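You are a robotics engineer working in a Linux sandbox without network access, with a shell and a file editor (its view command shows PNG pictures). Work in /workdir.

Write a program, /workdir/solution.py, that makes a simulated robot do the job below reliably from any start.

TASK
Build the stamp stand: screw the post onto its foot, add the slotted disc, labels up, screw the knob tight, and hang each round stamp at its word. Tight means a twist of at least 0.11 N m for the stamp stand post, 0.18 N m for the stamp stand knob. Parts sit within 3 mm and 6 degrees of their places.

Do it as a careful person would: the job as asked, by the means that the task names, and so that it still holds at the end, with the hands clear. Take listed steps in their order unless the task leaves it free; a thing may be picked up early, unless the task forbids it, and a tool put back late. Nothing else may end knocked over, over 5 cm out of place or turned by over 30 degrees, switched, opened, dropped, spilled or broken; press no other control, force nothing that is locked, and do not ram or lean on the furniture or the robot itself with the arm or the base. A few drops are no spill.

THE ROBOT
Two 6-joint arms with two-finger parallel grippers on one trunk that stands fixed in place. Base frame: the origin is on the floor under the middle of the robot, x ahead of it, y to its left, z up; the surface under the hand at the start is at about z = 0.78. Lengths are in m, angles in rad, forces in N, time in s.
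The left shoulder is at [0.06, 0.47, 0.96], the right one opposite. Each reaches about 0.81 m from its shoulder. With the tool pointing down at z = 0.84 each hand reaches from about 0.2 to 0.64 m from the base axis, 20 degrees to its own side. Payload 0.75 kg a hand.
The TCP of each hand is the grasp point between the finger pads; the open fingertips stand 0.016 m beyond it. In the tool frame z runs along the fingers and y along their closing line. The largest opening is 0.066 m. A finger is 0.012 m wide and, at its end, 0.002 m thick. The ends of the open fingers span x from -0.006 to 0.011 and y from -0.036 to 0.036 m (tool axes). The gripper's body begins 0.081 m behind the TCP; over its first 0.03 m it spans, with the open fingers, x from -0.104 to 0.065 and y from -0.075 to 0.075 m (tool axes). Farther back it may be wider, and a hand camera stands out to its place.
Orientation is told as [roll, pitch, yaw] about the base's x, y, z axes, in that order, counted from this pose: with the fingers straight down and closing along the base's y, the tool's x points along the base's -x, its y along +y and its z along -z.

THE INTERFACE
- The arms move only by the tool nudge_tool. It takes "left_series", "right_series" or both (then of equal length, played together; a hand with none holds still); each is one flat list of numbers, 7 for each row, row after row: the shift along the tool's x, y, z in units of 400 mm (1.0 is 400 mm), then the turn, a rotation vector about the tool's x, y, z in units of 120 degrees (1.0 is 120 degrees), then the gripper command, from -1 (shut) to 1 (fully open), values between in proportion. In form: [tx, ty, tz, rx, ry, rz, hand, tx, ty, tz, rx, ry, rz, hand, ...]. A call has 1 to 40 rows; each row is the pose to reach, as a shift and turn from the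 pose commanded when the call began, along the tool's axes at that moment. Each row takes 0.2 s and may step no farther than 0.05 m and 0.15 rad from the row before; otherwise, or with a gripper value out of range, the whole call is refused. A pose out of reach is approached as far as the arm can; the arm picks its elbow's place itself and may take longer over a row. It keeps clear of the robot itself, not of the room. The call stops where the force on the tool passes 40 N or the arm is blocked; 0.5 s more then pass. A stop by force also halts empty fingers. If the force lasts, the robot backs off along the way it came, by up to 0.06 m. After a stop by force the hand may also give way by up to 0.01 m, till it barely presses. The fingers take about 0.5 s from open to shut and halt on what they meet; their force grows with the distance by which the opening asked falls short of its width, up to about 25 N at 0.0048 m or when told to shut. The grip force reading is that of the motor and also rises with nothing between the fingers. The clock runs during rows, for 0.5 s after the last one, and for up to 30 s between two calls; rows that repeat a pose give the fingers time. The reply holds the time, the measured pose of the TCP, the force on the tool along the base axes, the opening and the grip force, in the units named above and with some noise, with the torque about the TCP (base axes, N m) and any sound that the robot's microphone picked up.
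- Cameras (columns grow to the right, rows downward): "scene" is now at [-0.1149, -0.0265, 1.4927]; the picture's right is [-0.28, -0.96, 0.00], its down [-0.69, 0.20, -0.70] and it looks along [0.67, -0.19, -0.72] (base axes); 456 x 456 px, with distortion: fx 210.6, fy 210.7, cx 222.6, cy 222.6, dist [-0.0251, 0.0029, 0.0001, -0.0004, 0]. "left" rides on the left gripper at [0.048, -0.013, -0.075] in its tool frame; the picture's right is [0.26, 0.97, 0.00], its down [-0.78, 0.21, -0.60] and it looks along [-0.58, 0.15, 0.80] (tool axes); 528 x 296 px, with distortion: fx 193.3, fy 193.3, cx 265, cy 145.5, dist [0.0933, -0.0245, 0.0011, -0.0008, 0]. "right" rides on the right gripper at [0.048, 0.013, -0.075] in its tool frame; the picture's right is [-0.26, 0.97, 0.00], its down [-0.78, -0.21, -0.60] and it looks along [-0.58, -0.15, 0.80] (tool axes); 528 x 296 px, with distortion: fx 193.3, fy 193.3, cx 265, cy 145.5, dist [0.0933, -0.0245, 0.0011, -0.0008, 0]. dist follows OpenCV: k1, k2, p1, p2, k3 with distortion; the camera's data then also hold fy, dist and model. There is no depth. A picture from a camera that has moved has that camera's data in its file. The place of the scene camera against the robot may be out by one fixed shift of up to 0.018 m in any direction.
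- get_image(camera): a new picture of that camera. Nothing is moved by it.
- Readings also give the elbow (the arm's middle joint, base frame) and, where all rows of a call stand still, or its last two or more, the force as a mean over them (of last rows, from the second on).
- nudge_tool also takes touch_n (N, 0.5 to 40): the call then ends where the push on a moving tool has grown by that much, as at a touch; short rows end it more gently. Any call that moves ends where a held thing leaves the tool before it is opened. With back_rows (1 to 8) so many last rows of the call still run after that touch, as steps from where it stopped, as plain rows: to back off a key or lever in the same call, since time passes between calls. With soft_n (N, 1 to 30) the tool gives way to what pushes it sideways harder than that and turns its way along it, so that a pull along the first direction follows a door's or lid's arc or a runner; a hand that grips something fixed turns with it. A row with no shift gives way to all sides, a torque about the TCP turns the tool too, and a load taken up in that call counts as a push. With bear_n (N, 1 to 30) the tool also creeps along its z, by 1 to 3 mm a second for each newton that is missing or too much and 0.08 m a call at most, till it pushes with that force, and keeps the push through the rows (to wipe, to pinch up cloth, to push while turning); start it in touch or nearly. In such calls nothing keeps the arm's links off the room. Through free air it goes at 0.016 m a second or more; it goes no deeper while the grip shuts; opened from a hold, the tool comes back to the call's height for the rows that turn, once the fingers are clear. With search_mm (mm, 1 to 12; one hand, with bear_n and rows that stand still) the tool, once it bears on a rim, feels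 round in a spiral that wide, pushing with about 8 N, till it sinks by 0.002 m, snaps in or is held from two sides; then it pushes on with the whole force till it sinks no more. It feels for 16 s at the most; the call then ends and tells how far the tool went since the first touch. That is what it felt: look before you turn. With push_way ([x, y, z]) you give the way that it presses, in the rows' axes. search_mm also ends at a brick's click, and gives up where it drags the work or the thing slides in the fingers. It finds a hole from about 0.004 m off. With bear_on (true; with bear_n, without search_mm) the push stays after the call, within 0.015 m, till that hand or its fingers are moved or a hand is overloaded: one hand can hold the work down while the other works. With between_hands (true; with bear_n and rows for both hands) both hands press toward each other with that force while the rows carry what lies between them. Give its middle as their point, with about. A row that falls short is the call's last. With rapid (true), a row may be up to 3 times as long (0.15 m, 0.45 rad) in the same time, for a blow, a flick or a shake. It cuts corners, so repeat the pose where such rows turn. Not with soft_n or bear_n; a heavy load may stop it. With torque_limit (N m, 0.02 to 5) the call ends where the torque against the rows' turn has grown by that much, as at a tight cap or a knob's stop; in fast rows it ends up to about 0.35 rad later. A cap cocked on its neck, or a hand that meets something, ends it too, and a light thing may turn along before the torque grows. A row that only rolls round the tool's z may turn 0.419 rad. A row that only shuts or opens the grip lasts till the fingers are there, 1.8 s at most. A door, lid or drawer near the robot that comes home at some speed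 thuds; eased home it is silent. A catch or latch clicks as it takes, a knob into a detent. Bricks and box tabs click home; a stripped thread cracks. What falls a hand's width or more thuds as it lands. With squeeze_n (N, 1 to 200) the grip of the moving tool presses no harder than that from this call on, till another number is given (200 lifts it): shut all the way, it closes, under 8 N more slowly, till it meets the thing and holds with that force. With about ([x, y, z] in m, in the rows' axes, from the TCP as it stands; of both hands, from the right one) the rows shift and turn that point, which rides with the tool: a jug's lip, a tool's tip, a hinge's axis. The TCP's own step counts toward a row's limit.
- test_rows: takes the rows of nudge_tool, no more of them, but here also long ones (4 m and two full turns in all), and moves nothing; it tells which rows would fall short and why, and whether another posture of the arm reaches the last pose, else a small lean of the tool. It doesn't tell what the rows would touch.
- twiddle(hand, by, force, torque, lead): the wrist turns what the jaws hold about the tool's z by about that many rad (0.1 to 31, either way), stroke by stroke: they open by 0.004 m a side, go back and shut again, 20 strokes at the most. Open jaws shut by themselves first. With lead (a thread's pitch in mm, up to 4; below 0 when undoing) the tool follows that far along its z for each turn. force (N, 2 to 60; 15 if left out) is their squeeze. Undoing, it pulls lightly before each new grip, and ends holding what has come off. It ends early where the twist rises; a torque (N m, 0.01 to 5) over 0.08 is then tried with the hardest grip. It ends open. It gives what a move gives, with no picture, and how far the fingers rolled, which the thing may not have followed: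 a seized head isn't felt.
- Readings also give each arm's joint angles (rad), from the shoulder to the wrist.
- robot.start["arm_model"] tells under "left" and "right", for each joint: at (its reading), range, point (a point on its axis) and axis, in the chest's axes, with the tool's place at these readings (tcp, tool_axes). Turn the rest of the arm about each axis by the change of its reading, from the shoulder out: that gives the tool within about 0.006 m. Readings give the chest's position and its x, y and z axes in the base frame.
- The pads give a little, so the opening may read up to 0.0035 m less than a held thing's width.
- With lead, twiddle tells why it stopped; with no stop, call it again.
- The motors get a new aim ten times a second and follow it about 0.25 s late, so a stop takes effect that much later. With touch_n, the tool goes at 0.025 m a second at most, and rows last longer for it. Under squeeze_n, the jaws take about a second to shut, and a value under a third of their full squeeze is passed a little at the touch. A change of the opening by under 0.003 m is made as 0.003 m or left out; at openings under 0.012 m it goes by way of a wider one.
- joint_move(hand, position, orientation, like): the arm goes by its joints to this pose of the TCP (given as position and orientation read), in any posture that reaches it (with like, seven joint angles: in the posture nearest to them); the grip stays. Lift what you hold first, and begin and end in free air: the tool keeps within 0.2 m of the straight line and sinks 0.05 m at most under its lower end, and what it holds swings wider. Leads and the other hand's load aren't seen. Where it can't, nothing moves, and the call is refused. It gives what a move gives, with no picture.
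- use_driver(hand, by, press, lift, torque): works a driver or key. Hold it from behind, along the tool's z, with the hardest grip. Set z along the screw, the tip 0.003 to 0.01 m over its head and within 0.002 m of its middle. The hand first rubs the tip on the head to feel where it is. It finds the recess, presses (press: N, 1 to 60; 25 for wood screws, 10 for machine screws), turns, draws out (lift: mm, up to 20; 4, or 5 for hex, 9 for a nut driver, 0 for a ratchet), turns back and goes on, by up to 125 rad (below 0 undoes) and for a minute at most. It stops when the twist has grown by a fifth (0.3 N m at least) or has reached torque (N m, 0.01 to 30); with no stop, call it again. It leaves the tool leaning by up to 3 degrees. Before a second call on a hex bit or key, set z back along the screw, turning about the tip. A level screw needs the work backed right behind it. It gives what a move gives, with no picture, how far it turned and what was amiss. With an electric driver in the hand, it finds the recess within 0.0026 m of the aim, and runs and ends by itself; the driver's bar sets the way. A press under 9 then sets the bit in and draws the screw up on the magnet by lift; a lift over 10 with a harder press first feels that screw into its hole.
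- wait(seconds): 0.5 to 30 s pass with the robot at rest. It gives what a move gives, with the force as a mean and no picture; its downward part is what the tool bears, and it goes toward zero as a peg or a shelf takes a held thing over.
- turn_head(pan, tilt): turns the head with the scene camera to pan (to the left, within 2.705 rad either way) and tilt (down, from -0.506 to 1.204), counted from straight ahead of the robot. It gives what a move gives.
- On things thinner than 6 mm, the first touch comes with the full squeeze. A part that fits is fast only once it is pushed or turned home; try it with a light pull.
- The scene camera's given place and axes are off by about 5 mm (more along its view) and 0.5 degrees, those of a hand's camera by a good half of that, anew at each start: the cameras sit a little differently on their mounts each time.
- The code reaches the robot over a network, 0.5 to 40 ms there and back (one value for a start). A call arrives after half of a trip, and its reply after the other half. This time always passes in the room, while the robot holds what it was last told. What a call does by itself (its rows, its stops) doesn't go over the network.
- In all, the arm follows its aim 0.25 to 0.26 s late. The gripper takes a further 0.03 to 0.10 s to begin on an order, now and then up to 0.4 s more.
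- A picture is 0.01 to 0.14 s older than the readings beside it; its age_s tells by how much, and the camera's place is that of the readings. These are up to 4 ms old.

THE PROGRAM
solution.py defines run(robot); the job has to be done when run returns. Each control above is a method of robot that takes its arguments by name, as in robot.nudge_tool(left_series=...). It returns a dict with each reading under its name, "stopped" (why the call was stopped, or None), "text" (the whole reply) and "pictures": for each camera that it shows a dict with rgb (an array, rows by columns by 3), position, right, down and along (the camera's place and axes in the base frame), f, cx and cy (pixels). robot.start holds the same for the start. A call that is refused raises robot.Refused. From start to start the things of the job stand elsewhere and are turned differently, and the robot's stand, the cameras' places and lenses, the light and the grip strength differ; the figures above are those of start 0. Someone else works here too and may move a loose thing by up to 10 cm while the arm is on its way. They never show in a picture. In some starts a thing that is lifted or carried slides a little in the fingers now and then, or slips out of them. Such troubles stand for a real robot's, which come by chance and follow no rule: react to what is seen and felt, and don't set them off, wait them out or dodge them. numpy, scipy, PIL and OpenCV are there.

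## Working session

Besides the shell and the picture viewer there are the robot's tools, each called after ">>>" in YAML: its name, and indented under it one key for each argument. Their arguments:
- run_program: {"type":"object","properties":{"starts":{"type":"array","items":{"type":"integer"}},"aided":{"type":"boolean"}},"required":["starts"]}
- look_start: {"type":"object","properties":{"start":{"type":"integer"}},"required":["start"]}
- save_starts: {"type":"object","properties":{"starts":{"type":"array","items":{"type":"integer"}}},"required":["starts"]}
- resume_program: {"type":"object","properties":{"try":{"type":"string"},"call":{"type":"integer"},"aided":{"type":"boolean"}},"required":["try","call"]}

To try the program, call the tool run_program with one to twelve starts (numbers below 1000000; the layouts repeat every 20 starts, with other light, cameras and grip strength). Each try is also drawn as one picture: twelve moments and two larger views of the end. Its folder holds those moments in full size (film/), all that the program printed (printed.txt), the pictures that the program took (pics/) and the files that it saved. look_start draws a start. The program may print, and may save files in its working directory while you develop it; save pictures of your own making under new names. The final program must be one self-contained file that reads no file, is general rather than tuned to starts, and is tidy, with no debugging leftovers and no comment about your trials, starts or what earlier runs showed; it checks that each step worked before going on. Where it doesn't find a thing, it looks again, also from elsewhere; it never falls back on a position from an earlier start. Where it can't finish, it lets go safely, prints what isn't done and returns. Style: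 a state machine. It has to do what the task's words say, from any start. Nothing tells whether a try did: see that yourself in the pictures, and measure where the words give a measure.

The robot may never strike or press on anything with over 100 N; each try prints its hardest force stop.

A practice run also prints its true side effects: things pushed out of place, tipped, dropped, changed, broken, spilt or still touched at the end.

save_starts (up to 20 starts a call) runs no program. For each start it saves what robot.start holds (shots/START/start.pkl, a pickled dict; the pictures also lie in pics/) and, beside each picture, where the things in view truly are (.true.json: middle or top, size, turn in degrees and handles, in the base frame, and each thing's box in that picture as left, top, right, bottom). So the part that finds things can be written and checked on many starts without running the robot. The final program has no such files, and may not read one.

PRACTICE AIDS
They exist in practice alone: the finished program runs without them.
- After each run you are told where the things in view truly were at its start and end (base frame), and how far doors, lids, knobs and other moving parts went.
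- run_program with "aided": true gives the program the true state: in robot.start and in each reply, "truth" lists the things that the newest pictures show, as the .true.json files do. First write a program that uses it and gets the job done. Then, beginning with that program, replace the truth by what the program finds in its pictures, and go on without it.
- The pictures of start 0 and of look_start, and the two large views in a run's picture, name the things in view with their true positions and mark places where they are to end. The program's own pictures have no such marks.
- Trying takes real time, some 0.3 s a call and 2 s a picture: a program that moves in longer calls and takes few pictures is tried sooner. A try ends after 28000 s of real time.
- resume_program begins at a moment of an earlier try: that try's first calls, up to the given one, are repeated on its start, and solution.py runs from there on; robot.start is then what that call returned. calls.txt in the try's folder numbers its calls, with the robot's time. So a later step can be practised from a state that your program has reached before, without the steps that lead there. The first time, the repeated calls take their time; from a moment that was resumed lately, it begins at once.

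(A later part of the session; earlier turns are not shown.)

```bash
cd /workdir; cat src/b_vision.py
```

```text
from a_base import *  # BUILD
# ---------------------------------------------------------------- pictures

WOOD = np.array([0.92, 0.69, 0.45])
# Ranges of hue (degrees), saturation and brightness of each material, in light that shows the desk as WOOD.
PAINTS = {
    "void": [((-14, 11), (0.28, 2), (0.3, 9))],
    "rush": [((13, 28), (0.3, 2), (1.12, 9)), ((14, 33), (0.58, 2), (1.02, 9)), ((16, 30), (0.72, 2), (0.5, 9))],
    "due": [((43, 62), (0.4, 2), (0.3, 9)), ((38, 68), (0.62, 2), (0.6, 9))],
    "posted": [((95, 160), (0.15, 2), (0.2, 9))],
    "sent": [((165, 197), (0.25, 2), (0.2, 9))],
    "copy": [((210, 238), (0.3, 2), (0.2, 9))],
    "audit": [((248, 292), (0.22, 2), (0.2, 9))],
    "draft": [((305, 348), (0.14, 0.6), (0.7, 9)), ((300, 352), (0.14, 0.4), (1.05, 9))],
    "final": [(None, (-1, 0.2), (1.02, 9))],
    "credit": [(None, (-1, 0.27), (-1, 0.98))],
    "black": [(None, (-1, 0.27), (-1, 0.85))],
    "steel": [(None, (-1, 0.27), (0.3, 9))],
    "plate": [(None, (-1, 0.18), (0.65, 9))],
    "finger": [(None, (-1, 2), (-1, 0.42))],
}
WORDS = tuple(PAINTS)[:10]


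def window(x, limits, soft):
    return np.clip(np.minimum(x - limits[0], limits[1] - x) / soft + 0.5, 0, 1)


def within(hsv, hues, saturations, values):
    """How well each pixel keeps within these ranges, from 0 to 1."""
    like = window(hsv[1], saturations, 0.12) * window(hsv[2], values, 0.2)
    if hues:
        middle, half = (hues[0] + hues[1]) / 2, (hues[1] - hues[0]) / 2
        like *= window((hsv[0] - middle + 180) % 360 - 180, (-half, half), half / 2)
    return like.astype(np.float32)


class View:
    """One picture of a hand's camera, with the arm's state when it was taken."""

    def __init__(self, picture, arm):
        self.arm, self.angles, self.opening, self.held = arm, arm.angles.copy(), arm.opening, arm.held
        self.rgb = picture["rgb"]  # BUILD
        self.shape = picture["rgb"].shape[:2]
        self.focal = np.array([picture["f"], picture.get("fy", picture["f"])])
        self.centre = np.array([picture["cx"], picture["cy"]])
        self.lens = np.array(picture.get("dist", np.zeros(5)), float)
        self.paint, self.paint_map = None, None
        self.mask_fingers()
        self.balance(picture["rgb"].astype(np.float32))

    @property
    def camera(self):
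        return self.arm.pose_at(self.angles) @ self.arm.mount

    def pixels(self, points):
        """Where points given in the camera's frame show in the picture."""
        depth = np.maximum(points[..., 2], 1e-3)
        x, y = points[..., 0] / depth, points[..., 1] / depth
        k1, k2, p1, p2, k3 = self.lens
        r2 = np.minimum(x * x + y * y, 3.5)
        gain = 1 + r2 * (k1 + r2 * (k2 + r2 * k3))
        bent = (x * gain + 2 * p1 * x * y + p2 * (r2 + 2 * x * x),
                y * gain + 2 * p2 * x * y + p1 * (r2 + 2 * y * y))
        return np.clip(np.stack(bent, -1), -9, 9) * self.focal + self.centre

    def project(self, points):
        return self.pixels(apply(inverse(self.camera), points))

    @staticmethod
    def sample(image, uv, method=cv2.INTER_LINEAR):
        grid = uv.reshape(-1, uv.shape[-2], 2).astype(np.float32)
        values = cv2.remap(image, grid, None, method, borderMode=cv2.BORDER_CONSTANT)
        return values.reshape(uv.shape[:-1] + image.shape[2:])

    def inside(self):
        return np.pad(np.ones(np.array(self.shape) - 4, np.float32), 2)

    def mask_fingers(self):
        """self.clear is 1 where the picture shows the room and not the hand."""
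        self.clear = self.inside()
        self.clear[int(0.8 * self.shape[0]):] = 0
        for corners in Fingers(self.opening).blocks():
            self.hide(apply(inverse(self.arm.mount), corners))

    def hide(self, points):
        """Masks the convex body with these points, given in the camera's frame."""
        hull = cv2.convexHull(np.round(self.pixels(points)).astype(np.int32))
        cv2.fillConvexPoly(self.clear, hull, 0)
        cv2.polylines(self.clear, [hull], True, 0, 5)

    def without(self, parts, above=0.0):
        """A copy in which those cylinders of these parts (name: place) are masked that reach above this height."""
        view, to_camera = copy.copy(self), inverse(self.camera)
        view.clear = self.clear.copy()
        for name, place in parts.items():
            for points in hoops(name, 0.008):
                seen = apply(to_camera @ place, points)
                seen = seen[np.hypot(seen[:, 0], seen[:, 1]) < 2.2 * seen[:, 2]]
                if len(seen) and apply(place, points)[:, 2].max() > above:
                    view.hide(seen)
        return view

    def balance(self, rgb):
        """Takes the colour of the light from the desk's wood, or from the last picture of it."""
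        hue, saturation, value = cv2.split(cv2.cvtColor(rgb, cv2.COLOR_RGB2HSV))
        wooden = (abs(hue - 31) < 9) & (saturation > 0.35) & (value > 60) & (self.clear > 0)
        if wooden.sum() > 4000 or self.arm.light is None and wooden.any():
            self.arm.light = np.median(rgb[wooden], axis=0) / WOOD
        light = self.arm.light if self.arm.light is not None else np.full(3, 200.0)
        self.colours = cv2.GaussianBlur(rgb / light.astype(np.float32), (0, 0), 0.6)

    def likeness(self, paint):
        """How much each pixel looks like the material, from 0 to 1."""
        if paint != self.paint:
            hsv = cv2.split(cv2.cvtColor(self.colours, cv2.COLOR_RGB2HSV))
            self.paint, self.paint_map = paint, np.max([within(hsv, *ranges) for ranges in PAINTS[paint]], axis=0)
        return self.paint_map


# ---------------------------------------------------------------- shapes

class Edges:
    """Points on a shape's edges, each with the edge's way, the way into the part and its paint."""

    def __init__(self):
        self.rows, self.paints = [], []

    def add(self, points, along, inward, paint=None, keep=slice(None)):
        rows = np.hstack(np.broadcast_arrays(points, along, inward))[keep]
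        self.rows.append(rows)
        self.paints += [paint or ""] * len(rows)

    def line(self, a, b, count, inward, paint=None):
        a, b = np.asarray(a, float), np.asarray(b, float)
        shares = (np.arange(count)[:, None] + 0.5) / count
        self.add(a + (b - a) * shares, unit(b - a), np.asarray(inward, float), paint)

    def arrays(self):
        rows = np.vstack(self.rows)
        return rows[:, :3], rows[:, 3:6], rows[:, 6:], np.array(self.paints)


def spokes(angles):
    """Radial and tangential directions at these angles."""
    cos, sin = np.cos(angles), np.sin(angles)
    return np.stack([cos, sin, 0 * cos], -1), np.stack([-sin, cos, 0 * cos], -1)


def seen_past(points, eye, radius, bottom, top):
    """True where the line of sight misses an upright cylinder about the origin."""
    ray = eye - points
    rise = np.where(abs(ray[:, 2]) < 1e-9, 1e-9, ray[:, 2])
    a, b = (bottom - points[:, 2]) / rise, (top - points[:, 2]) / rise
    first, last = np.clip(np.minimum(a, b), 0, 1), np.clip(np.maximum(a, b), 0, 1)
    nearest = -(points[:, :2] * ray[:, :2]).sum(1) / ((ray[:, :2] ** 2).sum(1) + 1e-12)
    passing = points[:, :2] + np.clip(nearest, first, last)[:, None] * ray[:, :2]
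    return (last <= first) | (np.linalg.norm(passing, axis=1) > radius)


class Turned:
    """A stack of cylinders: radius, bottom, top, edge rounding (mm), paint, outlines that show."""

    def __init__(self, *pieces):
        self.pieces = [(*(np.array(piece[:4]) / 1000), *piece[4:]) for piece in pieces]
        self.radius = max(piece[0] for piece in self.pieces)
        self.height = max(piece[2] for piece in self.pieces)
        self.solids = [piece[:3] for piece in self.pieces]

    def edges(self, eye):
        found = Edges()
        distance, bearing = np.hypot(eye[0], eye[1]), np.arctan2(eye[1], eye[0])
        for piece in self.pieces:
            radius, bottom, top, rounding, paint, outlines = piece
            own = Edges()
            count = int(np.clip(radius * 2600, 12, 90))
            out, along = spokes(np.arange(count) * 2 * np.pi / count)
            facing = out @ eye > radius
            for name, z, end in (("top", top, 1), ("bottom", bottom, -1)):
                core = out * (radius - rounding) + UP * (z - end * rounding)
                normal = unit(np.cross(along, eye - core))
                normal *= np.sign((normal * (out + end * UP)).sum(1))[:, None]
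                shows = facing != (end * (eye[2] - z) > 0)
                own.add(core + rounding * normal, along, -normal, paint, shows & (name in outlines))
            if "side" in outlines and distance > 1.5 * radius:
                for out in spokes(bearing + np.arccos(radius / distance) * np.array([-1, 1]))[0]:
                    own.line(out * radius + UP * (bottom + rounding), out * radius + UP * (top - rounding),
                             int(np.clip((top - bottom) * 300, 2, 16)), -out, paint)
            points, along, inward, _ = own.arrays()
            shows = np.ones(len(points), bool)
            for other in self.pieces:
                if other is not piece:
                    shows &= seen_past(points, eye, other[0] + 0.0004, other[1] + 0.0004, other[2] - 0.0004)
            found.add(points, along, inward, paint, shows)
        return found.arrays()


class Disc:
    """The slotted disc; its x axis runs along a label and that label's slot."""
    radius, height = 0.084, 0.02
    PLATE, LIP, HUB = 0.0042, 0.0056, 0.013
    LABEL = (0.02415, 0.0561, 0.00595)
    SLOT = (0.06205, 0.077, 0.00555)
    solids = [(radius, 0.0, LIP), (HUB, 0.0, height)]

    def edges(self, eye):
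        found = Edges()
        (near, far, wide), (end, mouth, half) = self.LABEL, self.SLOT
        level = UP * self.PLATE
        for k in range(10):
            x, y = spokes(k * np.pi / 5)
            for side in (-1, 1):
                found.line(level + (near + 0.002) * x + side * wide * y,
                           level + (far - 0.002) * x + side * wide * y, 4, side * y, "plate")
                slant = (side * eye @ y - half) / eye[2]
                if slant > -0.15:
                    edge = level * (slant > 0) + side * half * y
                    found.line(edge + (end + 0.002) * x, edge + mouth * x, 5, side * y, "plate")
            found.line(level + far * x - 0.004 * y, level + far * x + 0.004 * y, 2, x, "plate")
            found.line(level + near * x - 0.004 * y, level + near * x + 0.004 * y, 2, -x)
            if eye @ x < end:
                found.line(level + end * x - 0.0035 * y, level + end * x + 0.0035 * y, 2, -x, "plate")
            out, along = spokes((k + 0.5) * np.pi / 5 + np.array([-0.15, -0.07, 0.07, 0.15]))
            found.add(out * self.radius + UP * self.LIP, along, -out, "plate", out @ eye < 0.07)
        points, along, inward, paints = found.arrays()
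        shows = seen_past(points, eye, 0.016, 0, 0.04)
        return points[shows], along[shows], inward[shows], paints[shows]


class Fingers:
    """The two fingers, in the tool's frame."""
    TIP = 0.016

    def __init__(self, opening):
        self.half = opening / 2

    def corner(self, side, near, outer, back):
        x = 0.0083 + 0.2 * back if near else -0.0015 - 0.357 * back
        y = 0.002 + 0.438 * back if outer else 0.099 * back
        return np.array([x, side * (self.half + y), self.TIP - back])

    def blocks(self):
        return [np.array([self.corner(side, near, outer, back) for near in (0, 1) for outer in (0, 1)
                          for back in (0, 0.02, 0.04, 0.055, 0.068)]) for side in (-1, 1)]

    def edges(self, eye):
        found = Edges()
        for side in (-1, 1):
            found.line(self.corner(side, 1, 1, 0.003), self.corner(side, 1, 1, 0.036), 12, [-1, 0, 0], "finger")
            if side * eye[1] < self.half - 0.005:
                found.line(self.corner(side, 0, 0, 0.003), self.corner(side, 0, 0, 0.036), 12, [0, side, 0], "finger")
                a, b = self.corner(side, 0, 0, 0), self.corner(side, 1, 0, 0)
                found.line(0.85 * a + 0.15 * b, 0.15 * a + 0.85 * b, 6, [0, side, 0], "finger")
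        return found.arrays()


def stamp_head(word):
    return 10.6, 51, 69.4, 0.7, word, "top side bottom"


STAMP_BODY = (13.5, 1.4, 16.4, 0.6, None, "top side bottom"), (4.2, 16.4, 51, 0, None, "side")
SHAPES = {word: Turned(*STAMP_BODY, stamp_head(word)) for word in WORDS}
HEADS = {word: Turned(stamp_head(word)) for word in WORDS}  # what shows of a stamp that hangs
SHAPES["foot"] = Turned((55.6, 0, 13.8, 2.8, "black", "top side bottom"), (14.8, 13.8, 22.5, 0.3, None, "top"),
                        (3.6, 22.5, 34.3, 0.7, None, "top side"))
SHAPES["post"] = Turned((9.9, 0, 84, 0.3, None, "top side bottom"), (3.9, 84, 116, 2.3, "steel", "top side"))
SHAPES["knob"] = Turned((15, 0, 18, 1, "black", "top side bottom"))
SHAPES["disc"] = Disc()


def called(name):
    return f"the {name} stamp" if name in WORDS else f"the {name}"


def lies(place):
    return tilt_of(place) > 0.8


def hangs(name, place):
    return name in WORDS and not lies(place) and place[2, 3] > DESK_Z + 0.04


def footprint(name, place):
    """The middle and the radius of the circle that a part covers on the desk."""
    half = place[:2, 2] * SHAPES[name].height / 2
    return place[:2, 3] + half, SHAPES[name].radius + np.linalg.norm(half)


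def hoops(name, spacing=1.0):
    """Points on rings round each cylinder of a part."""
    out = spokes(np.arange(16) * np.pi / 8)[0]
    return [np.vstack([radius * out + z * UP for z in np.linspace(bottom, top, int((top - bottom) / spacing) + 2)])
            for radius, bottom, top in SHAPES[name].solids]


def top_of(name, place):
    return apply(place, np.vstack(hoops(name)))[:, 2].max()


# ---------------------------------------------------------------- fitting a shape to a picture

class Sight:
    """A shape fitted to one picture: its frame in the camera's, and how well that is known.

    outline is the share of its edges that the picture bears out; support also asks for their paint."""

    def __init__(self, view, shape, guess, spread, reach=6):
        """guess is the shape's frame in the camera's, spread its uncertainty along its own axes,
        and reach how many pixels it may be off."""
        self.view, self.shape, self.pose = view, shape, guess
        self.count, self.outline, self.support = 0, 0.0, 0.0
        self.weight, self.pull = np.zeros((6, 6)), np.zeros(6)
        self.mask = view.inside() if isinstance(shape, Fingers) else view.clear
        prior = np.diag(1 / np.asarray(spread, float) ** 2)
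        if not self.trace():
            return
        residual = self.normals @ self.best_shift(reach)
        self.measure(self.uv + residual[:, None] * self.normals, np.ones(len(residual)), 3.0)
        self.improve(guess, prior)
        for span in (3.0, 2.0, 1.5):
            if not self.trace():
                return
            targets, clearness, painted = self.match(span)
            strength = clearness * (1 + painted) / 2
            for tolerance in (span / 2, span / 3, span / 4):
                self.measure(targets, strength, tolerance)
                self.improve(guess, prior)
        self.measure(targets, strength, 0.4)
        hits = abs(self.misses) < 0.8
        self.hits = strength * hits  # BUILD
        self.count, self.outline, self.support = len(hits), np.mean(clearness * hits), np.mean(strength * hits)

    @property
    def place(self):
        return self.view.camera @ self.pose

    @property
    def merit(self):
        return (self.outline + self.support) / 2

    @property
    def convincing(self):
        return self.merit > 0.475

    def trace(self):
        """Projects the edges that show; the normals point into the part."""
        points, along, inward, paints = self.shape.edges(inverse(self.pose)[:3, 3])
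        if len(points) < 8:
            return False
        uv, ahead, within = (self.view.pixels(apply(self.pose, points + step * 1e-4)) for step in (0, along, inward))
        normals = unit((ahead - uv)[:, ::-1] * [1, -1])
        normals *= np.where(((within - uv) * normals).sum(1) < 0, -1, 1)[:, None]
        shows = (self.view.sample(self.mask, uv) > 0.99) & (apply(self.pose, points)[:, 2] > 0.02)
        self.points, self.uv, self.normals, self.paints = points[shows], uv[shows], normals[shows], paints[shows]
        self.shown = shows.mean()
        return shows.sum() >= 8

    def paint_share(self, uv):
        """How well the colour just inside each place uv[point, trial] suits its edge."""
        share = np.ones(uv.shape[:2], np.float32)
        for paint in set(self.paints) - {""}:
            rows = self.paints == paint
            inner = uv[rows] + 2.0 * self.normals[rows, None]
            share[rows] = self.view.sample(self.view.likeness(paint), inner)
        return share

    def contrast(self, uv, gap, method=cv2.INTER_LINEAR):
        across = gap * self.normals[:, None]
        a, b = (self.view.sample(self.view.colours, uv + side * across, method) for side in (-1, 1))
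        return a - b

    def best_shift(self, reach):
        steps = np.arange(-int(reach), int(reach) + 1.0)
        shifts = np.stack(np.meshgrid(steps, steps), -1).reshape(-1, 2)
        uv = self.uv[:, None] + shifts
        strength = np.sqrt(np.minimum(np.linalg.norm(self.contrast(uv, 1.0), axis=2), 0.4))
        score = (strength * (0.3 + self.paint_share(uv))).mean(0)
        return shifts[np.argmax(score * (1 - 0.1 * (shifts ** 2).sum(1) / reach ** 2))]

    def match(self, span):
        """The nearest edge across each point, how clear it is, and how well its paint suits."""
        steps = np.arange(-span - 0.5, span + 0.51, 0.5)
        uv = self.uv[:, None] + steps[:, None] * self.normals[:, None]
        along = (self.normals[:, ::-1] * [1, -1])[:, None]
        change = sum(self.contrast(uv + side * along, 0.5, cv2.INTER_CUBIC) for side in (-0.8, 0, 0.8)) / 3
        change = np.linalg.norm(change, axis=2)
        before, peak, after = change[:, :-2], change[:, 1:-1], change[:, 2:]
        offsets = steps[1:-1] + 0.25 * np.clip((before - after) / np.minimum(before - 2 * peak + after, -1e-9), -2, 2)
        share = self.paint_share(uv[:, 1:-1])
        score = np.sqrt(peak) * (0.3 + share) * np.exp(-(offsets / span) ** 2)
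        score *= (peak >= before) & (peak > after) & (peak > 0.015)
        best = (np.arange(len(score)), score.argmax(1))
        clearness = (score[best] > 0) * np.minimum(peak[best] / 0.05, 1)
        return self.uv + offsets[best][:, None] * self.normals, clearness, share[best]

    def measure(self, targets, strength, tolerance):
        """The misfit's curvature and slope; blur may move all edges in or out alike."""
        seen = apply(self.pose, self.points)
        uv = self.view.pixels(seen)
        self.misses = ((uv - targets) * self.normals).sum(1)
        slope = np.stack([((self.view.pixels(seen + 1e-5 * axis) - uv) * self.normals).sum(1) / 1e-5
                          for axis in self.pose[:3, :3].T], 1)
        J = np.hstack([slope, np.cross(self.points, slope), np.ones((len(uv), 1))])
        w = strength / (tolerance ** 2 + self.misses ** 2)
        H, g = J.T @ (J * w[:, None]), J.T @ (w * self.misses)
        blur = H[:6, 6] / (H[6, 6] + 1 / 0.2 ** 2)
        self.weight, self.pull = H[:6, :6] - np.outer(blur, H[6, :6]), g[:6] - blur * g[6]

    def improve(self, guess, prior):
        step = np.linalg.solve(self.weight + prior, self.pull + prior @ between(guess, self.pose))
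        self.pose = self.pose @ nudge(-step)
        self.pull = self.pull - self.weight @ step
```

```bash
cd /workdir; cat src/c_find.py src/e_room.py
```

```text
from b_vision import *  # BUILD
# ---------------------------------------------------------------- calibration

ROUGH = [0.015, 0.015, 0.012, 0.05, 0.05, 0.1]       # spreads of a standing part, arm not calibrated
UPRIGHT = [0.006, 0.006, 0.0004, 0.003, 0.003, 0.1]  # the same, arm calibrated
LYING = [0.001, 0.005, 0.005, 0.1, 0.01, 0.01]       # of a lying part, whose x axis points down


class Calibration:
    """Joint offsets, arm bases and camera mounts that make all sights of standing parts agree."""
    ARM_SPREAD = np.array([0.025] * 6 + [0.006] * 3 + [0.005, 0.005, 0.001] + [0.004] * 3 + [0.005] * 3)
    PART_SPREAD = np.array([1, 1, 1e-5, 1e-5, 1e-5, 1])

    def __init__(self, arms):
        self.arms = arms
        self.places = {}
        self.records = []

    def add(self, key, sight):
        """key names a part that has not moved between its sights; None stands for the fingers."""
        if key is not None and key not in self.places:
            self.places[key] = standing(sight.place[:2, 3], yaw=yaw_of(sight.place))
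        slack = 0.0005 if key is None else 0.0002 + 0.0015 * np.linalg.norm(sight.pose[:3, 3])
        soften = np.linalg.inv(np.eye(6) + sight.weight * np.array([slack] * 3 + [0.002] * 3) ** 2)
        weight = soften @ sight.weight
        values, vectors = np.linalg.eigh((weight + weight.T) / 2)
        scale = np.sqrt(np.maximum(values, 0) + 1.0)
        self.records.append((key, sight.view.arm, sight.view.angles, sight.pose,
                             scale[:, None] * vectors.T, vectors.T @ soften @ sight.pull / scale))

    def forget_parts(self):
        self.places = {}
        self.records = [record for record in self.records if record[0] is None]

    def solve(self, tolerances=(1000, 200, 40, 12, 12, 12)):
        size = len(self.ARM_SPREAD)
        first = {arm: size * k for k, arm in enumerate(self.arms)}
        first.update({key: size * len(self.arms) + 6 * k for k, key in enumerate(self.places)})
        prior = 1 / np.r_[np.tile(self.ARM_SPREAD, len(self.arms)), np.tile(self.PART_SPREAD, len(self.places))] ** 2
        for tolerance in tolerances:
            H = np.diag(prior)
            g = prior * np.r_[np.concatenate([arm.errors for arm in self.arms]), np.zeros(6 * len(self.places))]
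            for key, arm, angles, pose, scale, rest in self.records:
                misfit, J = self.linearise(key, arm, angles, pose)
                columns = first[arm] + np.arange(size)
                if key is not None:
                    J, columns = np.hstack([J, np.eye(6)]), np.r_[columns, first[key] + np.arange(6)]
                error, J = scale @ misfit + rest, scale @ J
                w = 1 / (1 + error @ error / tolerance)
                H[np.ix_(columns, columns)] += w * J.T @ J
                g[columns] += w * J.T @ error
            step = -np.linalg.solve(H, g)
            for arm in self.arms:
                arm.set_errors(arm.errors + step[first[arm]:][:size])
            for key in self.places:
                self.places[key] = self.places[key] @ nudge(step[first[key]:][:6] * [1, 1, 0, 0, 0, 1])

    def linearise(self, key, arm, angles, pose):
        """How far the predicted frame lies from the fitted one, and its slope by the arm's errors."""
        tool, axes, points = arm.linkage.chain(angles + arm.offsets)
        camera = tool @ arm.mount
        place = tool if key is None else self.places[key]
        motions = [np.hstack([np.cross(axes, place[:3, 3] - points), axes])]
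        for M in (arm.linkage.base, camera):
            own = M[:3, :3].T
            motions += [np.hstack([own, 0 * own]), np.hstack([np.cross(own, place[:3, 3] - M[:3, 3]), own])]
        motions = np.vstack(motions)
        if key is None:
            motions[:12] = 0
        J = -np.hstack([motions[:, :3] @ place[:3, :3], motions[:, 3:] @ place[:3, :3]]).T
        return between(pose, inverse(camera) @ place), J


# ---------------------------------------------------------------- finding parts

class Plan:
    """A level grid over the desk, onto which pictures are laid out."""
    CELL = 0.002

    def __init__(self, low=(0.14, -0.82), high=(0.66, 0.42)):
        self.low = np.array(low)
        x, y = (np.arange(a, b, self.CELL) for a, b in zip(low, high))
        self.xy = np.stack(np.meshgrid(x, y, indexing="ij"), -1)
        self.height, self.laid = None, {}

    def cell(self, xy):
        return tuple(np.clip(np.round((xy - self.low) / self.CELL).astype(int), 0, np.array(self.xy.shape[:2]) - 1))

    def lay(self, view, paint, z):
        """The paint's likeness at this height, and where the view shows that place from above."""
        if z != self.height:
            self.height, self.laid = z, {}
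        if view not in self.laid:
            eye = view.camera[:3, 3]
            uv = view.project(np.dstack([self.xy, np.full(self.xy.shape[:2], z)])).astype(np.float32)
            steep = np.linalg.norm(self.xy - eye[:2], axis=2) < 1.15 * (eye[2] - z)
            self.laid[view] = uv, view.sample(view.clear, uv) * steep
        uv, shown = self.laid[view]
        return view.sample(view.likeness(paint), uv) * shown, shown

    def mean_over(self, image, reach, shape):
        """The image's mean over a shape laid round each cell; shape(x, y) tells which offsets are in it."""
        cells = int(np.ceil(reach / self.CELL))
        kernel = shape(*np.mgrid[-cells:cells + 1, -cells:cells + 1] * self.CELL).astype(np.float32)
        return cv2.filter2D(image, -1, kernel / kernel.sum(), borderType=cv2.BORDER_CONSTANT)

    def ring(self, image, inner, outer):
        return self.mean_over(image, outer, lambda x, y: (np.hypot(x, y) >= inner) & (np.hypot(x, y) <= outer))

    def bars(self, image, azimuth, radius, length):
        """How much each place looks like the middle of a lying cylinder."""
        def outside(x, y):
            along, across = x * np.cos(azimuth) + y * np.sin(azimuth), y * np.cos(azimuth) - x * np.sin(azimuth)
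            return np.maximum(abs(along) - length / 2, abs(across) - radius)
        reach = np.hypot(length / 2 + 0.008, radius + 0.008)
        return (self.mean_over(image, reach, lambda x, y: outside(x, y) < -0.001)
                - self.mean_over(image, reach, lambda x, y: abs(outside(x, y) - 0.0055) < 0.0025))

    def patches(self, view, paint, z, radius):
        """How much each place looks like a round patch of the paint, and whether it shows."""
        like, shown = self.lay(view, paint, z)
        bands = ((0.25 * radius, 0.92 * radius), (1.1 * radius + 0.002, 1.2 * radius + 0.005))
        cover = [self.ring(shown, *band) for band in bands]
        inside, around = (self.ring(like, *band) / np.maximum(share, 0.3) for band, share in zip(bands, cover))
        shows = (cover[0] > (0.6 if radius > 0.03 else 0.9)) & (cover[1] > 0.4)
        return np.maximum(inside - around, 0) * shows, shows

    def near(self, xy, radius):
        return np.linalg.norm(self.xy - xy, axis=2) < radius


# The round face by which each part is found: its paint, height and radius.
FACES = {"disc": ("plate", 0.004, 0.084), "foot": ("black", 0.01, 0.056),
         **{word: (word, 0.069, 0.011) for word in WORDS},
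         "post": ("steel", 0.084, 0.01), "knob": ("black", 0.018, 0.015)}
CONVINCING, CERTAIN = 0.42, 0.65  # the merit from which a part counts as found, and as past doubt


def likeliest(*options):
    return max(options, key=lambda option: option[0])


def sight_of(view, name, place, spread, reach=0.005):
    """Fits a part that is expected within reach (m) of this place."""
    shape = HEADS[name] if hangs(name, place) and view.held != name else SHAPES[name]
    guess = inverse(view.camera) @ place
    pixels = view.focal[0] * reach / max(np.linalg.norm(guess[:3, 3] + guess[:3, 2] * shape.height), 0.05)
    return Sight(view, shape, guess, spread, np.clip(pixels, 2, 14))


def best_sight(view, name, places, spread, reach, best=None):
    """The best fit of a part from these guesses, the likeliest first; a disc is also tried turned."""
    def score(sight):
        change = inverse(places[0]) @ sight.place
        slide = min(abs(change[2, 3]), 0.008) if view.held == name else 0.0
        return sight.outline - 0.8 * tilt_of(change) - 14 * slide
    turns = np.array([0, 1, -1, 2, -2, 3, -3, 4, -4, 5]) * np.pi / 50 if name == "disc" else [0]
    for place, turn in itertools.product(places, turns):
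        if best and best.outline > 0.92:
            break
        sight = sight_of(view, name, place @ frame(rot_z(turn)), spread, reach)
        if not best or score(sight) > score(best) + 0.06 and sight.count > 0.7 * best.count:
            best = sight
    return best


def confirm(name, views, place, spread, reach=0.005):
    """How well the views agree that the part is about at this place (0 to 1), and just where it is."""
    sights = [sight_of(view, name, place, spread, reach) for view in views]
    sights = [sight for sight in sights if sight.count and sight.shown > 0.75]
    if not sights:
        return 0.0, place
    best = max(sights, key=lambda sight: sight.merit)
    return sum(sight.merit for sight in sights) / (len(sights) + 0.3), best.place


def find(name, views, plan, taken=(), slack=0.004, base=DESK_Z):
    """The best place for a standing part: its merit (0 to 1), its place and its sights.

    taken lists circles (middle, radius) where it is not; slack is how far the views may disagree."""
    paint, height, radius = FACES[name]
    maps = [plan.patches(view, paint, base + height, radius) for view in views]
    size = 2 * int(slack / plan.CELL) + 1
    votes = sum(cv2.blur(cv2.dilate(score, np.ones((size, size))), (size, size)) * shows for score, shows in maps)
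    votes = votes / (sum(shows * 1.0 for _, shows in maps) + 0.5)
    for middle, extent in taken:
        votes[plan.near(middle, extent)] = 0
    best = (0.0, None, [])
    for _ in range(4):
        peak = np.unravel_index(votes.argmax(), votes.shape)
        if votes[peak] < max(0.1, 0.45 * best[0]):
            break
        around = plan.near(plan.xy[peak], 1.5 * slack + 0.002)
        merits, sights = [], []
        for view, (score, shows) in zip(views, maps):
            if shows[peak]:
                cell = np.unravel_index((score * around).argmax(), score.shape)
                sight = None
                if score[cell] > 0.05:
                    sight = best_sight(view, name, [standing(plan.xy[cell], base)],
                                       ROUGH if slack > 0.01 else UPRIGHT, 0.004 + radius / 12)
                merits.append(sight.merit * min(1.0, 0.5 + score[cell]) if sight else 0.0)
                if sight and sight.convincing:
                    sights.append(sight)
        merit = sum(merits) / (len(merits) + 0.3)
        if sights and merit > best[0]:
            middle = np.median([sight.place[:2, 3] for sight in sights], axis=0)
            lead = max(sights, key=lambda sight: sight.support * sight.count).place
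            best = (merit, standing(middle, base, yaw_of(lead)), sights)
        votes[plan.near(plan.xy[peak], radius + slack + 0.01)] = 0
    return best


def find_all(names, views, slack):
    """The place and the sights of each of these parts that shows."""
    plan, found, taken = Plan(), {}, []
    for name in names:
        merit, place, sights = find(name, views, plan, taken, slack)
        log("find", name, round(merit, 2), len(sights))  # BUILD
        if merit > CONVINCING:
            if name == "disc":
                align_slots(sights, place)
            found[name] = place, sights
            taken.append((place[:2, 3], SHAPES[name].radius + 0.008))
    return found


def find_lying(name, views, plan, taken):
    """The best place for a stamp, post or knob that lies on its side: its merit and its place."""
    solids = SHAPES[name].solids
    radius, bottom, top = solids[-1] if name in WORDS else solids[0]
    slope = np.arctan2(solids[0][0] - radius, top - solids[0][2])
    laid = [plan.lay(view, FACES[name][0], DESK_Z + radius) for view in views]
    like = sum(like for like, _ in laid) / (sum(shown for _, shown in laid) + 0.3)
    free = ~np.any([plan.near(middle, extent) for middle, extent in taken], axis=0)
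    best = (0.0, None)
    for azimuth in np.arange(48) * np.pi / 24:
        votes = plan.bars(like, azimuth, radius, top - bottom) * free
        for _ in range(3):
            peak = np.unravel_index(votes.argmax(), votes.shape)
            share = min(1.0, 0.5 + votes[peak])
            if share < max(0.7, best[0]):
                break
            middle = frame(rot_z(azimuth) @ rot_y(np.pi / 2 + slope), [*plan.xy[peak], DESK_Z + radius])
            showing = sorted((view for view, (_, shown) in zip(views, laid) if shown[peak] > 0.99),
                             key=lambda view: np.linalg.norm(view.camera[:3, 3] - middle[:3, 3]))
            for along in (top + bottom) / 2 + (top - bottom) * np.array([0, -0.1, 0.1]):
                merit, place = confirm(name, showing[:3], middle @ frame(None, -along * UP), LYING, 0.004)
                best = likeliest(best, (merit * share, place))
            votes[plan.near(plan.xy[peak], top - bottom)] = 0
    return best


def find_loose(name, views, plan, taken):
    """The best place for a part that stands or lies on the desk: its merit and its place."""
    best = find(name, views, plan, taken)[:2]
    return best if best[0] > CERTAIN or name == "disc" else likeliest(best, find_lying(name, views, plan, taken))


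def label_colours(sights):
    """How much each of the disc's ten labels looks like each word's paint."""
    likeness, weight = np.zeros((10, len(WORDS))), np.full((10, 1), 1e-6)
    near, far, wide = Disc.LABEL
    x, y = np.meshgrid(np.linspace(near + 0.002, far - 0.002, 12), np.linspace(0.0015 - wide, wide - 0.0015, 5))
    patch = np.stack([x.ravel(), y.ravel(), np.full(x.size, Disc.PLATE)], 1)
    for sight in sights:
        view = sight.view
        uv = view.pixels(apply(sight.pose, np.array([patch @ rot_z(k * np.pi / 5).T for k in range(10)])))
        shown = view.sample(view.clear, uv) / np.linalg.norm(sight.pose[:3, 3]) ** 2
        likeness += np.stack([(view.sample(view.likeness(word), uv) * shown).sum(1) for word in WORDS], 1)
        weight += shown.sum(1)[:, None]
    return likeness / weight


def align_slots(sights, place):
    """Numbers the slots of each sight of the disc as they are numbered at this place."""
    for sight in sights:
        turn = rot_z(np.round(between(sight.place, place)[5] / (np.pi / 5)) * np.pi / 5)
        change = np.kron(np.eye(2), turn)
        sight.pose = sight.pose @ frame(turn)
        sight.weight, sight.pull = change.T @ sight.weight @ change, change.T @ sight.pull
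from d_arm import *  # BUILD
# ---------------------------------------------------------------- planning

ROOMY, SNUG = 0.012, 0.003  # clearance that is ample, and the least that will do
HOVER = 0.04                # how far from a part the hand stops to look
# The fingertips' height on a part that is gripped upright, and where it may be gripped when it lies.
GRIPS = {"post": 0.064, "knob": 0.003, "disc": 0.0065, **dict.fromkeys(WORDS, 0.054)}
LYING_GRIPS = {"post": (0.045, 0.068, 0.02, 0.1), "knob": (0.009,), **dict.fromkeys(WORDS, (0.034, 0.06))}
PADS = frame(None, (0.003, 0, Fingers.TIP - 0.003))  # what a held part swings about
LEANS = np.radians([0, 12, 22, -12, 32, -22, 42])
YAWS = np.radians(np.arange(-150, 151, 15))  # counted from the arm's heading
HAND_BOXES = (((-25, -77, -110), (25, 77, -75)), ((41, -29, -110), (69, 29, -67)),
              ((-106, -30, -140), (-30, 30, -85)), ((-40, -40, -200), (40, 40, -140)))


def girth(name, height=None):
    """A part's width at this height on it, or where it is gripped upright."""
    height = GRIPS[name] if height is None else height
    return 2 * max(radius for radius, bottom, top in SHAPES[name].solids if bottom <= height <= top)


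def hand_balls(opening):
    """The hand as balls (x, y, z, radius) in the tool's frame."""
    fingers, balls = Fingers(opening), []
    for side in (-1, 1):
        for back in np.array([0, 5, 10, 16, 23, 31, 40, 50, 60, 72, 85]) / 1000:
            corners = np.array([fingers.corner(side, *which, back) for which in ((0, 0), (0, 1), (1, 1), (1, 0))])
            balls += [(*point, 0.04 * back) for point in (*corners, *(corners + np.roll(corners, 1, 0)) / 2)]
    for low, high in HAND_BOXES:
        grid = np.meshgrid(*(np.linspace(a, b, (b - a) // 22 + 2) / 1000 for a, b in zip(low, high)))
        balls += [(*point, 0.008) for point in np.stack(grid, -1).reshape(-1, 3)]
    return np.array(balls)


def part_balls(name, hold):
    """A held part as balls in the tool's frame."""
    points = np.vstack(hoops(name, 0.02))
    return np.c_[apply(hold, points), np.zeros(len(points))]


def grasp(name, place, yaw, lean, off_axis=0.003):
    """The tool's pose for gripping an upright part; the pads' middle lies off the tool's axis."""
    turned = tool_pose((0, 0, 0), yaw, lean)
    pad = np.array([off_axis, 0, Fingers.TIP - 0.005])
    lowest = min(apply(turned, Fingers(0).corner(1, near, 0, 0))[2] for near in (0, 1))
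    return shifted(turned, place[:3, 3] + np.r_[-apply(turned, pad)[:2], GRIPS[name] - lowest])


def clears_desk(pose, width):
    balls = hand_balls(width + GAPE)
    return (apply(pose, balls[:, :3])[:, 2] - 2 * balls[:, 3]).min() > DESK_Z + 0.002


def righting_leans(name):
    """The leans with which a part that lies can be gripped and then stood up."""
    return [lean for lean in np.radians([42, -42, 52, -52, 62, -62, 72])
            if clears_desk(grasp(name, standing((0, 0)), 0.0, lean), girth(name))]


def lying_grasps(name, place):
    """All ways to grip a part that lies: their cost, the tool's pose and the part's width there."""
    for height, pitch, roll, flip in itertools.product(LYING_GRIPS[name], np.radians([0, 25, -25, 45, -45]),
                                                       np.radians([0, 15, -15, 30, -30, 45, -45]), (0, np.pi)):
        turned = tool_pose((0, 0, 0), roll, np.pi / 2 + pitch) @ frame(rot_z(flip))
        pose = place @ frame(turned[:3, :3], height * UP - (turned @ PADS)[:3, 3])
        if clears_desk(pose, girth(name, height)):
            yield abs(pitch) + 2 * abs(roll) + 10 * abs(height - LYING_GRIPS[name][0]), pose, girth(name, height)


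def lean_cost(lean):
    return 1.5 * abs(lean) + 3 * lean ** 2 + 0.2 * (lean < 0)


def hand_for(pose, hold, place):
    """The pose, corrected so that the held part is at the place and along its axis."""
    R = turn_onto((pose @ hold)[:3, 2], place[:3, 2]) @ pose[:3, :3]
    return frame(R, place[:3, 3] - R @ hold[:3, 3])


def backed_off(pose, distance=HOVER):
    return shifted(pose, -distance * pose[:3, 2])


def cheapest(*options):
    return min(options, key=lambda option: option[0])


class Goal:
    """A place for a part, with the shifts (m) from which it is brought there.

    touching names the parts that it is to touch; facing is the yaw from which the camera sees best;
    care weighs the hand's lean, which hides the place from the camera and lets the part swing."""

    def __init__(self, place, shifts=(), touching=(), facing=None, care=1.0):
        self.place, self.shifts, self.touching, self.facing, self.care = place, shifts, touching, facing, care

    def way(self, pose):
        return [shifted(pose, shift) for shift in self.shifts] + [pose] if self.shifts else [backed_off(pose), pose]


class Room:
    """Where the parts are, and how far a hand keeps from them and from the rest of the desk."""
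    # Things that are not part of the job stand behind it: how far behind, and how high at most.
    BEHIND = ((0.025, 0.075), (0.075, 0.19), (0.14, 1.0))
    PLATFORM = (0.11, 0.82, 0.072)  # the robot's own: x and z of its edge, and the distance that hands keep

    def __init__(self):
        self.places = {}
        self.back = 0.0

    def put(self, name, place):
        self.places[name] = place
        self.back = max(self.back, place[0, 3] + SHAPES[name].radius)

    def footprints(self, but):
        return [footprint(name, place) for name, place in self.places.items() if name not in but]

    def ceiling(self):
        """A height that clears all parts."""
        tops = [place[2, 3] + SHAPES[name].height for name, place in self.places.items()]
        return max(tops + [DESK_Z + SHAPES["post"].height]) + 0.022

    def trespass(self, points, radii):
        """How far these balls reach into the space where other things may stand."""
        return max(0, *((np.minimum(points[:, 0] - self.back - behind, DESK_Z + height - points[:, 2]) + radii).max()
                        for behind, height in self.BEHIND))

    def clearance(self, points, radii, ignoring=()):
        """How far these balls keep from the desk, the robot's platform and the parts."""
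        low = points[:, 2] < self.ceiling()
        points, radii = points[low], radii[low]
        platform = np.linalg.norm(np.maximum(points[:, ::2] - self.PLATFORM[:2], 0), axis=1) - self.PLATFORM[2]
        gaps = [(np.minimum(points[:, 2] - DESK_Z, platform) - radii)[radii > 0.001].min(initial=ROOMY)]
        for name, place in self.places.items():
            shape = SHAPES[name]
            if name in ignoring or not len(points):
                continue
            local = apply(inverse(place), points)
            radial, z = np.hypot(local[:, 0], local[:, 1]), local[:, 2]
            if radial.min() < shape.radius + 2 * ROOMY:
                for radius, bottom, top in shape.solids:
                    beside, beyond = radial - radius, np.maximum(bottom - z, z - top)
                    outside = np.hypot(np.maximum(beside, 0), np.maximum(beyond, 0))
                    gaps.append((outside + np.minimum(np.maximum(beside, beyond), 0) - radii).min())
        return min(gaps + [ROOMY])

    def aloft(self, pose, balls):
        """The pose raised until these balls clear all parts."""
        lowest = (apply(pose, balls[:, :3])[:, 2] - balls[:, 3]).min()
        return shifted(pose, max(self.ceiling() - lowest, 0) * UP)

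    def way_cost(self, arm, way, balls, ignoring):
        """The cost of coming down to the first of these poses and going on through them."""
        top = self.aloft(way[0], balls)
        if not all(map(arm.reaches, way)) or not arm.bends_to(arm.drawn_in(top)):
            return np.inf
        poses = [arm.drawn_in(blend(a, b, share)) for a, b in zip([top, *way], way) for share in (0.25, 0.5, 0.75, 1)]
        points, radii = np.vstack([apply(pose, balls[:, :3]) for pose in poses]), np.tile(balls[:, 3], len(poses))
        gap = self.clearance(points, radii, ignoring)
        return np.inf if gap < SNUG else 6 * (1 - gap / ROOMY) ** 2 + 100 * self.trespass(points, radii)

    def grasp_cost(self, arm, name, goal, pose, width):
        """The cost of the hand's way to this pose at the goal, with the part in its open fingers."""
        if not arm.reaches(pose):
            return np.inf
        balls = np.vstack([hand_balls(width + GAPE), part_balls(name, inverse(pose) @ goal.place)])
        return self.way_cost(arm, goal.way(pose), balls, (name, *goal.touching))

    def best_yaw(self, arm, name, goal, lean):
        """The cheapest turn of the hand round the part's axis at this goal: the cost and the tool's pose."""
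        if lies(goal.place):
            options = [(0.0, goal.place @ grasp(name, frame(), np.pi * (lean < 0), lean))]
        else:
            yaws, costs = arm.linkage.heading(goal.place[:3, 3]) + YAWS, 0.1 * abs(YAWS)
            if goal.facing is not None:
                costs = costs + 0.25 * wrap(yaws - goal.facing) ** 2
            options = ((cost, grasp(name, goal.place, yaw, lean)) for cost, yaw in sorted(zip(costs, yaws)))
        best = (np.inf, None)
        for cost, pose in options:
            if cost < best[0]:
                best = cheapest(best, (cost + self.grasp_cost(arm, name, goal, pose, girth(name)), pose))
        return best

    def best_grasp(self, arm, name, *goals, limit=np.inf):
        """The cheapest grasp that suits all these goals: the cost and the tool's pose at each."""
        best = (limit, None)
        for lean in LEANS:
            cost, poses = lean_cost(lean) * max(goal.care for goal in goals), []
            for goal in goals:
                if cost < best[0]:
                    more, pose = self.best_yaw(arm, name, goal, lean)
                    cost, poses = cost + more, [*poses, pose]
            best = cheapest(best, (cost, poses))
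        return best if best[1] else (np.inf, None)
```

```bash
cd /workdir; cat dev/m32.py; echo ------; cat dev/m31.py; echo -----; cat src/devlog.py; echo ----; cat dev/full.py; grep -n "held knob\|short\|TROUBLE" runs/028_start232/dev.txt | cut -c1-330 | head -60
```

```text
import pickle,glob,sys; sys.path.insert(0,'/workdir/src')
from f_bench import *
R=[r for f in sorted(glob.glob('hf2_*.pkl')) for r in pickle.load(open(f,'rb'))]
def choose(r,pen,cap,gain=.06):
    run,n,name,exp,first,t,F=r; best=F[0]
    sc=lambda f:f[0]-.8*tilt_of(inverse(exp)@f[2])-pen*min(abs((inverse(exp)@f[2])[2,3]),cap)
    for f in F[1:]:
        if best[0]>.92: break
        if sc(f)>sc(best)+gain and f[1]>.7*best[1]: best=f
    return best
for pen,cap in((0,0),(14,.005),(14,.008),(20,.006),(14,.02)):
    E={}; bad=[]
    for r in R:
        run,n,name,exp,first,t,F=r
        if not t or run=='016_start61' and 59<n<110: continue
        b=choose(r,pen,cap); k=name if name in('post','disc','knob') else 'stamp'
        h={'post':.058,'disc':.01,'knob':.009,'stamp':.0347}[k]
        e=(np.degrees(tilt_of(b[2]))-t['tilt'],(apply(b[2],h*UP)[2]-t['centre'][2])*1000)
        E.setdefault(k,[]).append(e)
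        if abs(e[0])>3 or abs(e[1])>3: bad.append(f'{run[-3:]}/{n} {name} {e[0]:.0f}deg {e[1]:.1f}mm o{b[0]:.2f}')
    print(pen,cap,{k:np.sqrt(np.mean(np.array(v)**2,0)).round(1).tolist() for k,v in E.items()},bad)
print(len(R),sorted(round(float(r[6][0][0]),2) for r in R if r[2]=='post')[:20])
------
"fits of held parts from many guesses round the hold at gripping"
from u21 import *
def variants(view,name,pose,hold,first):
    places=[shifted(pose@PADS@frame(rot_y(swing))@inverse(PADS)@first,-slide*UP) for slide in (0,0.005,0.01,.015,.02) for swing in (0,-0.06,0.06,-0.13,0.13,-0.22,0.22)]
    s0=sight_of(view,name,pose@hold,HELD,.001); out=[s0]
    if name!='disc': out+=[sight_of(view,name,p,SLIPPED,.004) for p in places]
    return [(s.outline,s.count,s.place,s.merit) for s in out]
for run in sys.argv[1:]:
    H=pickle.load(open(f'held_{run}.pkl','rb')); job,V=views(run,[h[0] for h in H]); R=[]
    grips=[int(l[1:].split()[0]) for l in open(f'/workdir/runs/{run}/dev.txt') if '] grip ' in l]; firsts={}
    for n,name,pose,hold,t in H:
        if n not in V: continue
        first=firsts.setdefault(max(g for g in grips if g<n),hold)
        v=V[n]; v.held=name
        R.append((run,n,name,pose@hold,pose@first,v.truth.get(name),variants(v,name,pose,hold,first)))
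    pickle.dump(R,open(f'hf2_{run}.pkl','wb'))
-----
"dev only"
import numpy as np
STATE={'f':None,'robot':None}
def log(*a):
    if STATE['f'] is None: return
    out=[]
    for i,x in enumerate(a):
        if hasattr(x,'support'):
            from a_base import between
            out.append('sup %.2f/%.2f n %d'%(x.support,x.outline,x.count)); 
            if i+1<len(a) and np.shape(a[i+1])==(4,4): out.append('d '+str((between(a[i+1],x.place)*1000).round(1))+' at '+str((x.place[:3,3]*1000).round(1))); break
        elif isinstance(x,float): out.append('%.4g'%x)
        else: out.append(str(x))
    r=STATE['robot']; print('[%d %.0f]'%(r.n,r.t) if r else '',*out,file=STATE['f'],flush=True)
def truth(*names):
    r=STATE['robot']
    if r is None: return ''
    return '; '.join('%s %s y%d t%d'%(n,[round(c*1000) for c in t['centre']],t['yaw'],t['tilt']) for n in dict.fromkeys(names) for k,t in r.truth.items() if k in(n+' stamp','stamp stand '+n,'slotted '+n))
def checkpoint(job):
    if STATE['f'] is None: return
    import harness; log('==',job.state.name); harness.save(job,job.state.name)
----
import sys; sys.path.insert(0,'/workdir/dev')
from harness import *
import devlog
from g_job import *
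def run(robot):
    robot=Rec(robot); devlog.STATE.update(f=open('dev.txt','w'),robot=robot)
    job=Job(robot)
    try: job.run()
    except Exception: print(traceback.format_exc()[-600:])
38:[60 122] short 1.18 [ 0.15 -0.24  1.  ] [0.4, 0.4, -1.0] post [366, -201, 869] y-107 t1; foot [366, -201, 797] y107 t0
41:[62 124] short 3.531 [ 0.36 -0.05  3.48] [-1.2, -2.3, 0.5] post [366, -201, 865] y-107 t0; foot [366, -201, 797] y107 t0
73:[155 252] short -2.86 [-0.16 -0.19 -2.83] [1.3, 1.9, -2.8] disc [366, -201, 921] y-92 t1; post [366, -201, 860] y-117 t0
75:[157 254] short 3.67 [0.78 0.34 5.13] [2.9, 2.7, 7.1] disc [367, -200, 897] y-91 t0; post [366, -201, 860] y-117 t0
85:[170 275] held knob sup 0.59/1.00 n 29 d [ 0.   0.1  0.4 -2.5 -2.1 -0. ] at [424.8 191.3 818.1]
86:[172 279] held knob sup 0.57/1.00 n 30 d [ -0.7  -0.1  -1.3  -1.8 -12.1   0. ] at [372.7   3.4 817. ]
94:[189 306] held knob sup 0.66/0.96 n 27 d [ -0.3   0.    0.4   2.7 -10.7   0. ] at [374.   -0.3 818. ]
95:[191 311] held knob sup 0.77/0.96 n 28 d [  0.1   0.2   0.1   4.3 -19.    0.1] at [ 365.  -199.1  931. ]
99:[195 315] held knob sup 0.64/0.80 n 28 d [  0.    0.1   0.1   6.2 -15.3   0.1] at [ 363.9 -199.5  917.6]
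101:[195 315] short 3.936 [-0.08  0.61  3.74] [-3.7, -2.8, 3.4] knob [367, -200, 926] y62 t2; disc [367, -200, 897] y-91 t0
102:[197 317] held knob sup 0.72/0.93 n 27 d [ 0.1 -0.1 -0.   2.1 -9.8  0. ] at [ 365.2 -201.9  928.7]
106:[207 329] held knob sup 0.68/0.86 n 27 d [ -0.    0.1   0.1   3.7 -10.3   0.3] at [ 365.6 -199.8  918.4]
108:[207 329] short 4.35 [1.51 0.33 4.49] [2.9, 3.6, 9.2] knob [369, -200, 927] y62 t4; disc [367, -200, 897] y-91 t0
109:[209 331] held knob sup 0.75/0.94 n 28 d [-0.  -0.1  0.1 -0.9 -7.2  0.4] at [ 364.5 -199.7  929.1]
113:[213 335] held knob sup 0.58/0.77 n 28 d [-0.1  0.3  0.2  1.4 -1.7 -0. ] at [ 363.5 -199.4  917.5]
115:[213 335] short 3.406 [-0.46  0.76  3.81] [2.7, 2.3, 6.5] knob [367, -199, 926] y62 t5; disc [367, -200, 897] y-91 t0
116:[215 337] held knob sup 0.72/0.89 n 28 d [ 0.2 -0.1 -0.1  1.  -3.8 -0. ] at [ 363.7 -201.4  928.6]
120:[219 341] held knob sup 0.72/0.87 n 28 d [-0.1 -0.2 -0.1 -3.9  7.6  0.1] at [ 362.4 -202.1  918.9]
122:[219 341] short 5.143 [-1.49 -1.85  5.03] [-3.9, -2.2, 1.7] knob [366, -202, 928] y62 t5; disc [367, -200, 897] y-91 t0
123:[221 342] held knob sup 0.69/0.89 n 28 d [  0.    0.    0.1   0.5 -10.5  -0. ] at [ 364.5 -199.8  929.2]
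127:[225 347] held knob sup 0.69/0.84 n 28 d [-0.   0.1  0.2  0.6 -8.  -0.2] at [ 365.2 -198.5  918.4]
129:[225 347] short 4.372 [0.88 1.57 4.47] [1.0, 0.9, 10.1] knob [368, -198, 927] y62 t5; disc [367, -200, 897] y-91 t0
130:[227 348] held knob sup 0.76/0.93 n 28 d [-0.  -0.  -0.  -2.2  1.5 -0. ] at [ 362.3 -199.3  928.5]
134:[231 353] held knob sup 0.71/0.86 n 28 d [-0.1  0.2  0.2  1.  -6.4 -0. ] at [ 362.9 -200.4  916.4]
136:[231 353] short 2.506 [-0.2  -0.26  2.43] [-0.3, -1.6, 0.7] knob [366, -200, 925] y62 t5; disc [366, -200, 897] y-91 t0
137:[233 354] held knob sup 0.73/0.92 n 28 d [ 0.  -0.2 -0.2 -3.9  7.   0.1] at [ 364.1 -202.2  927.6]
141:[240 363] held knob sup 0.79/0.93 n 28 d [ -0.2  -0.1   0.3 -18.4  11.5   0.5] at [ 363.4 -200.7  916.3]
143:[240 363] short 2.275 [-0.09 -0.6   2.51] [-3.7, -3.4, 1.9] knob [367, -200, 925] y62 t5; disc [366, -200, 897] y-91 t0
144:[240 363] TROUBLE the knob does not go onto the stud
146:[247 375] held knob sup 0.67/1.00 n 28 d [ 0.1 -0.1 -0.  -1.8  7.7  0.1] at [376.2  -2.9 815. ]
169:[283 449] held knob sup 0.61/1.00 n 27 d [-0.2 -0.   0.4  2.1 -7.8 -0. ] at [375.2   0.4 816.8]
170:[285 454] held knob sup 0.73/0.96 n 27 d [ -0.    0.1   0.1   1.4 -10.6  -0. ] at [ 363.2 -199.7  931.3]
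174:[289 458] held knob sup 0.57/0.75 n 28 d [-0.2  0.1  0.3  0.5 -7.5 -0.3] at [ 362.8 -200.9  915.2]
176:[289 458] short 0.8934 [-0.35 -0.59  1.19] [-4.5, -3.4, -8.5] knob [366, -201, 924] y60 t0; disc [366, -200, 897] y-91 t0
177:[291 460] held knob sup 0.70/0.88 n 28 d [-0.5  0.1  0.7 -0.5 -6.3  0.2] at [ 362.6 -200.8  915.7]
179:[291 460] short 5.09 [-0.6  -0.49  5.91] [-2.0, -2.8, 2.5] knob [366, -200, 924] y60 t0; disc [366, -200, 897] y-91 t0
```

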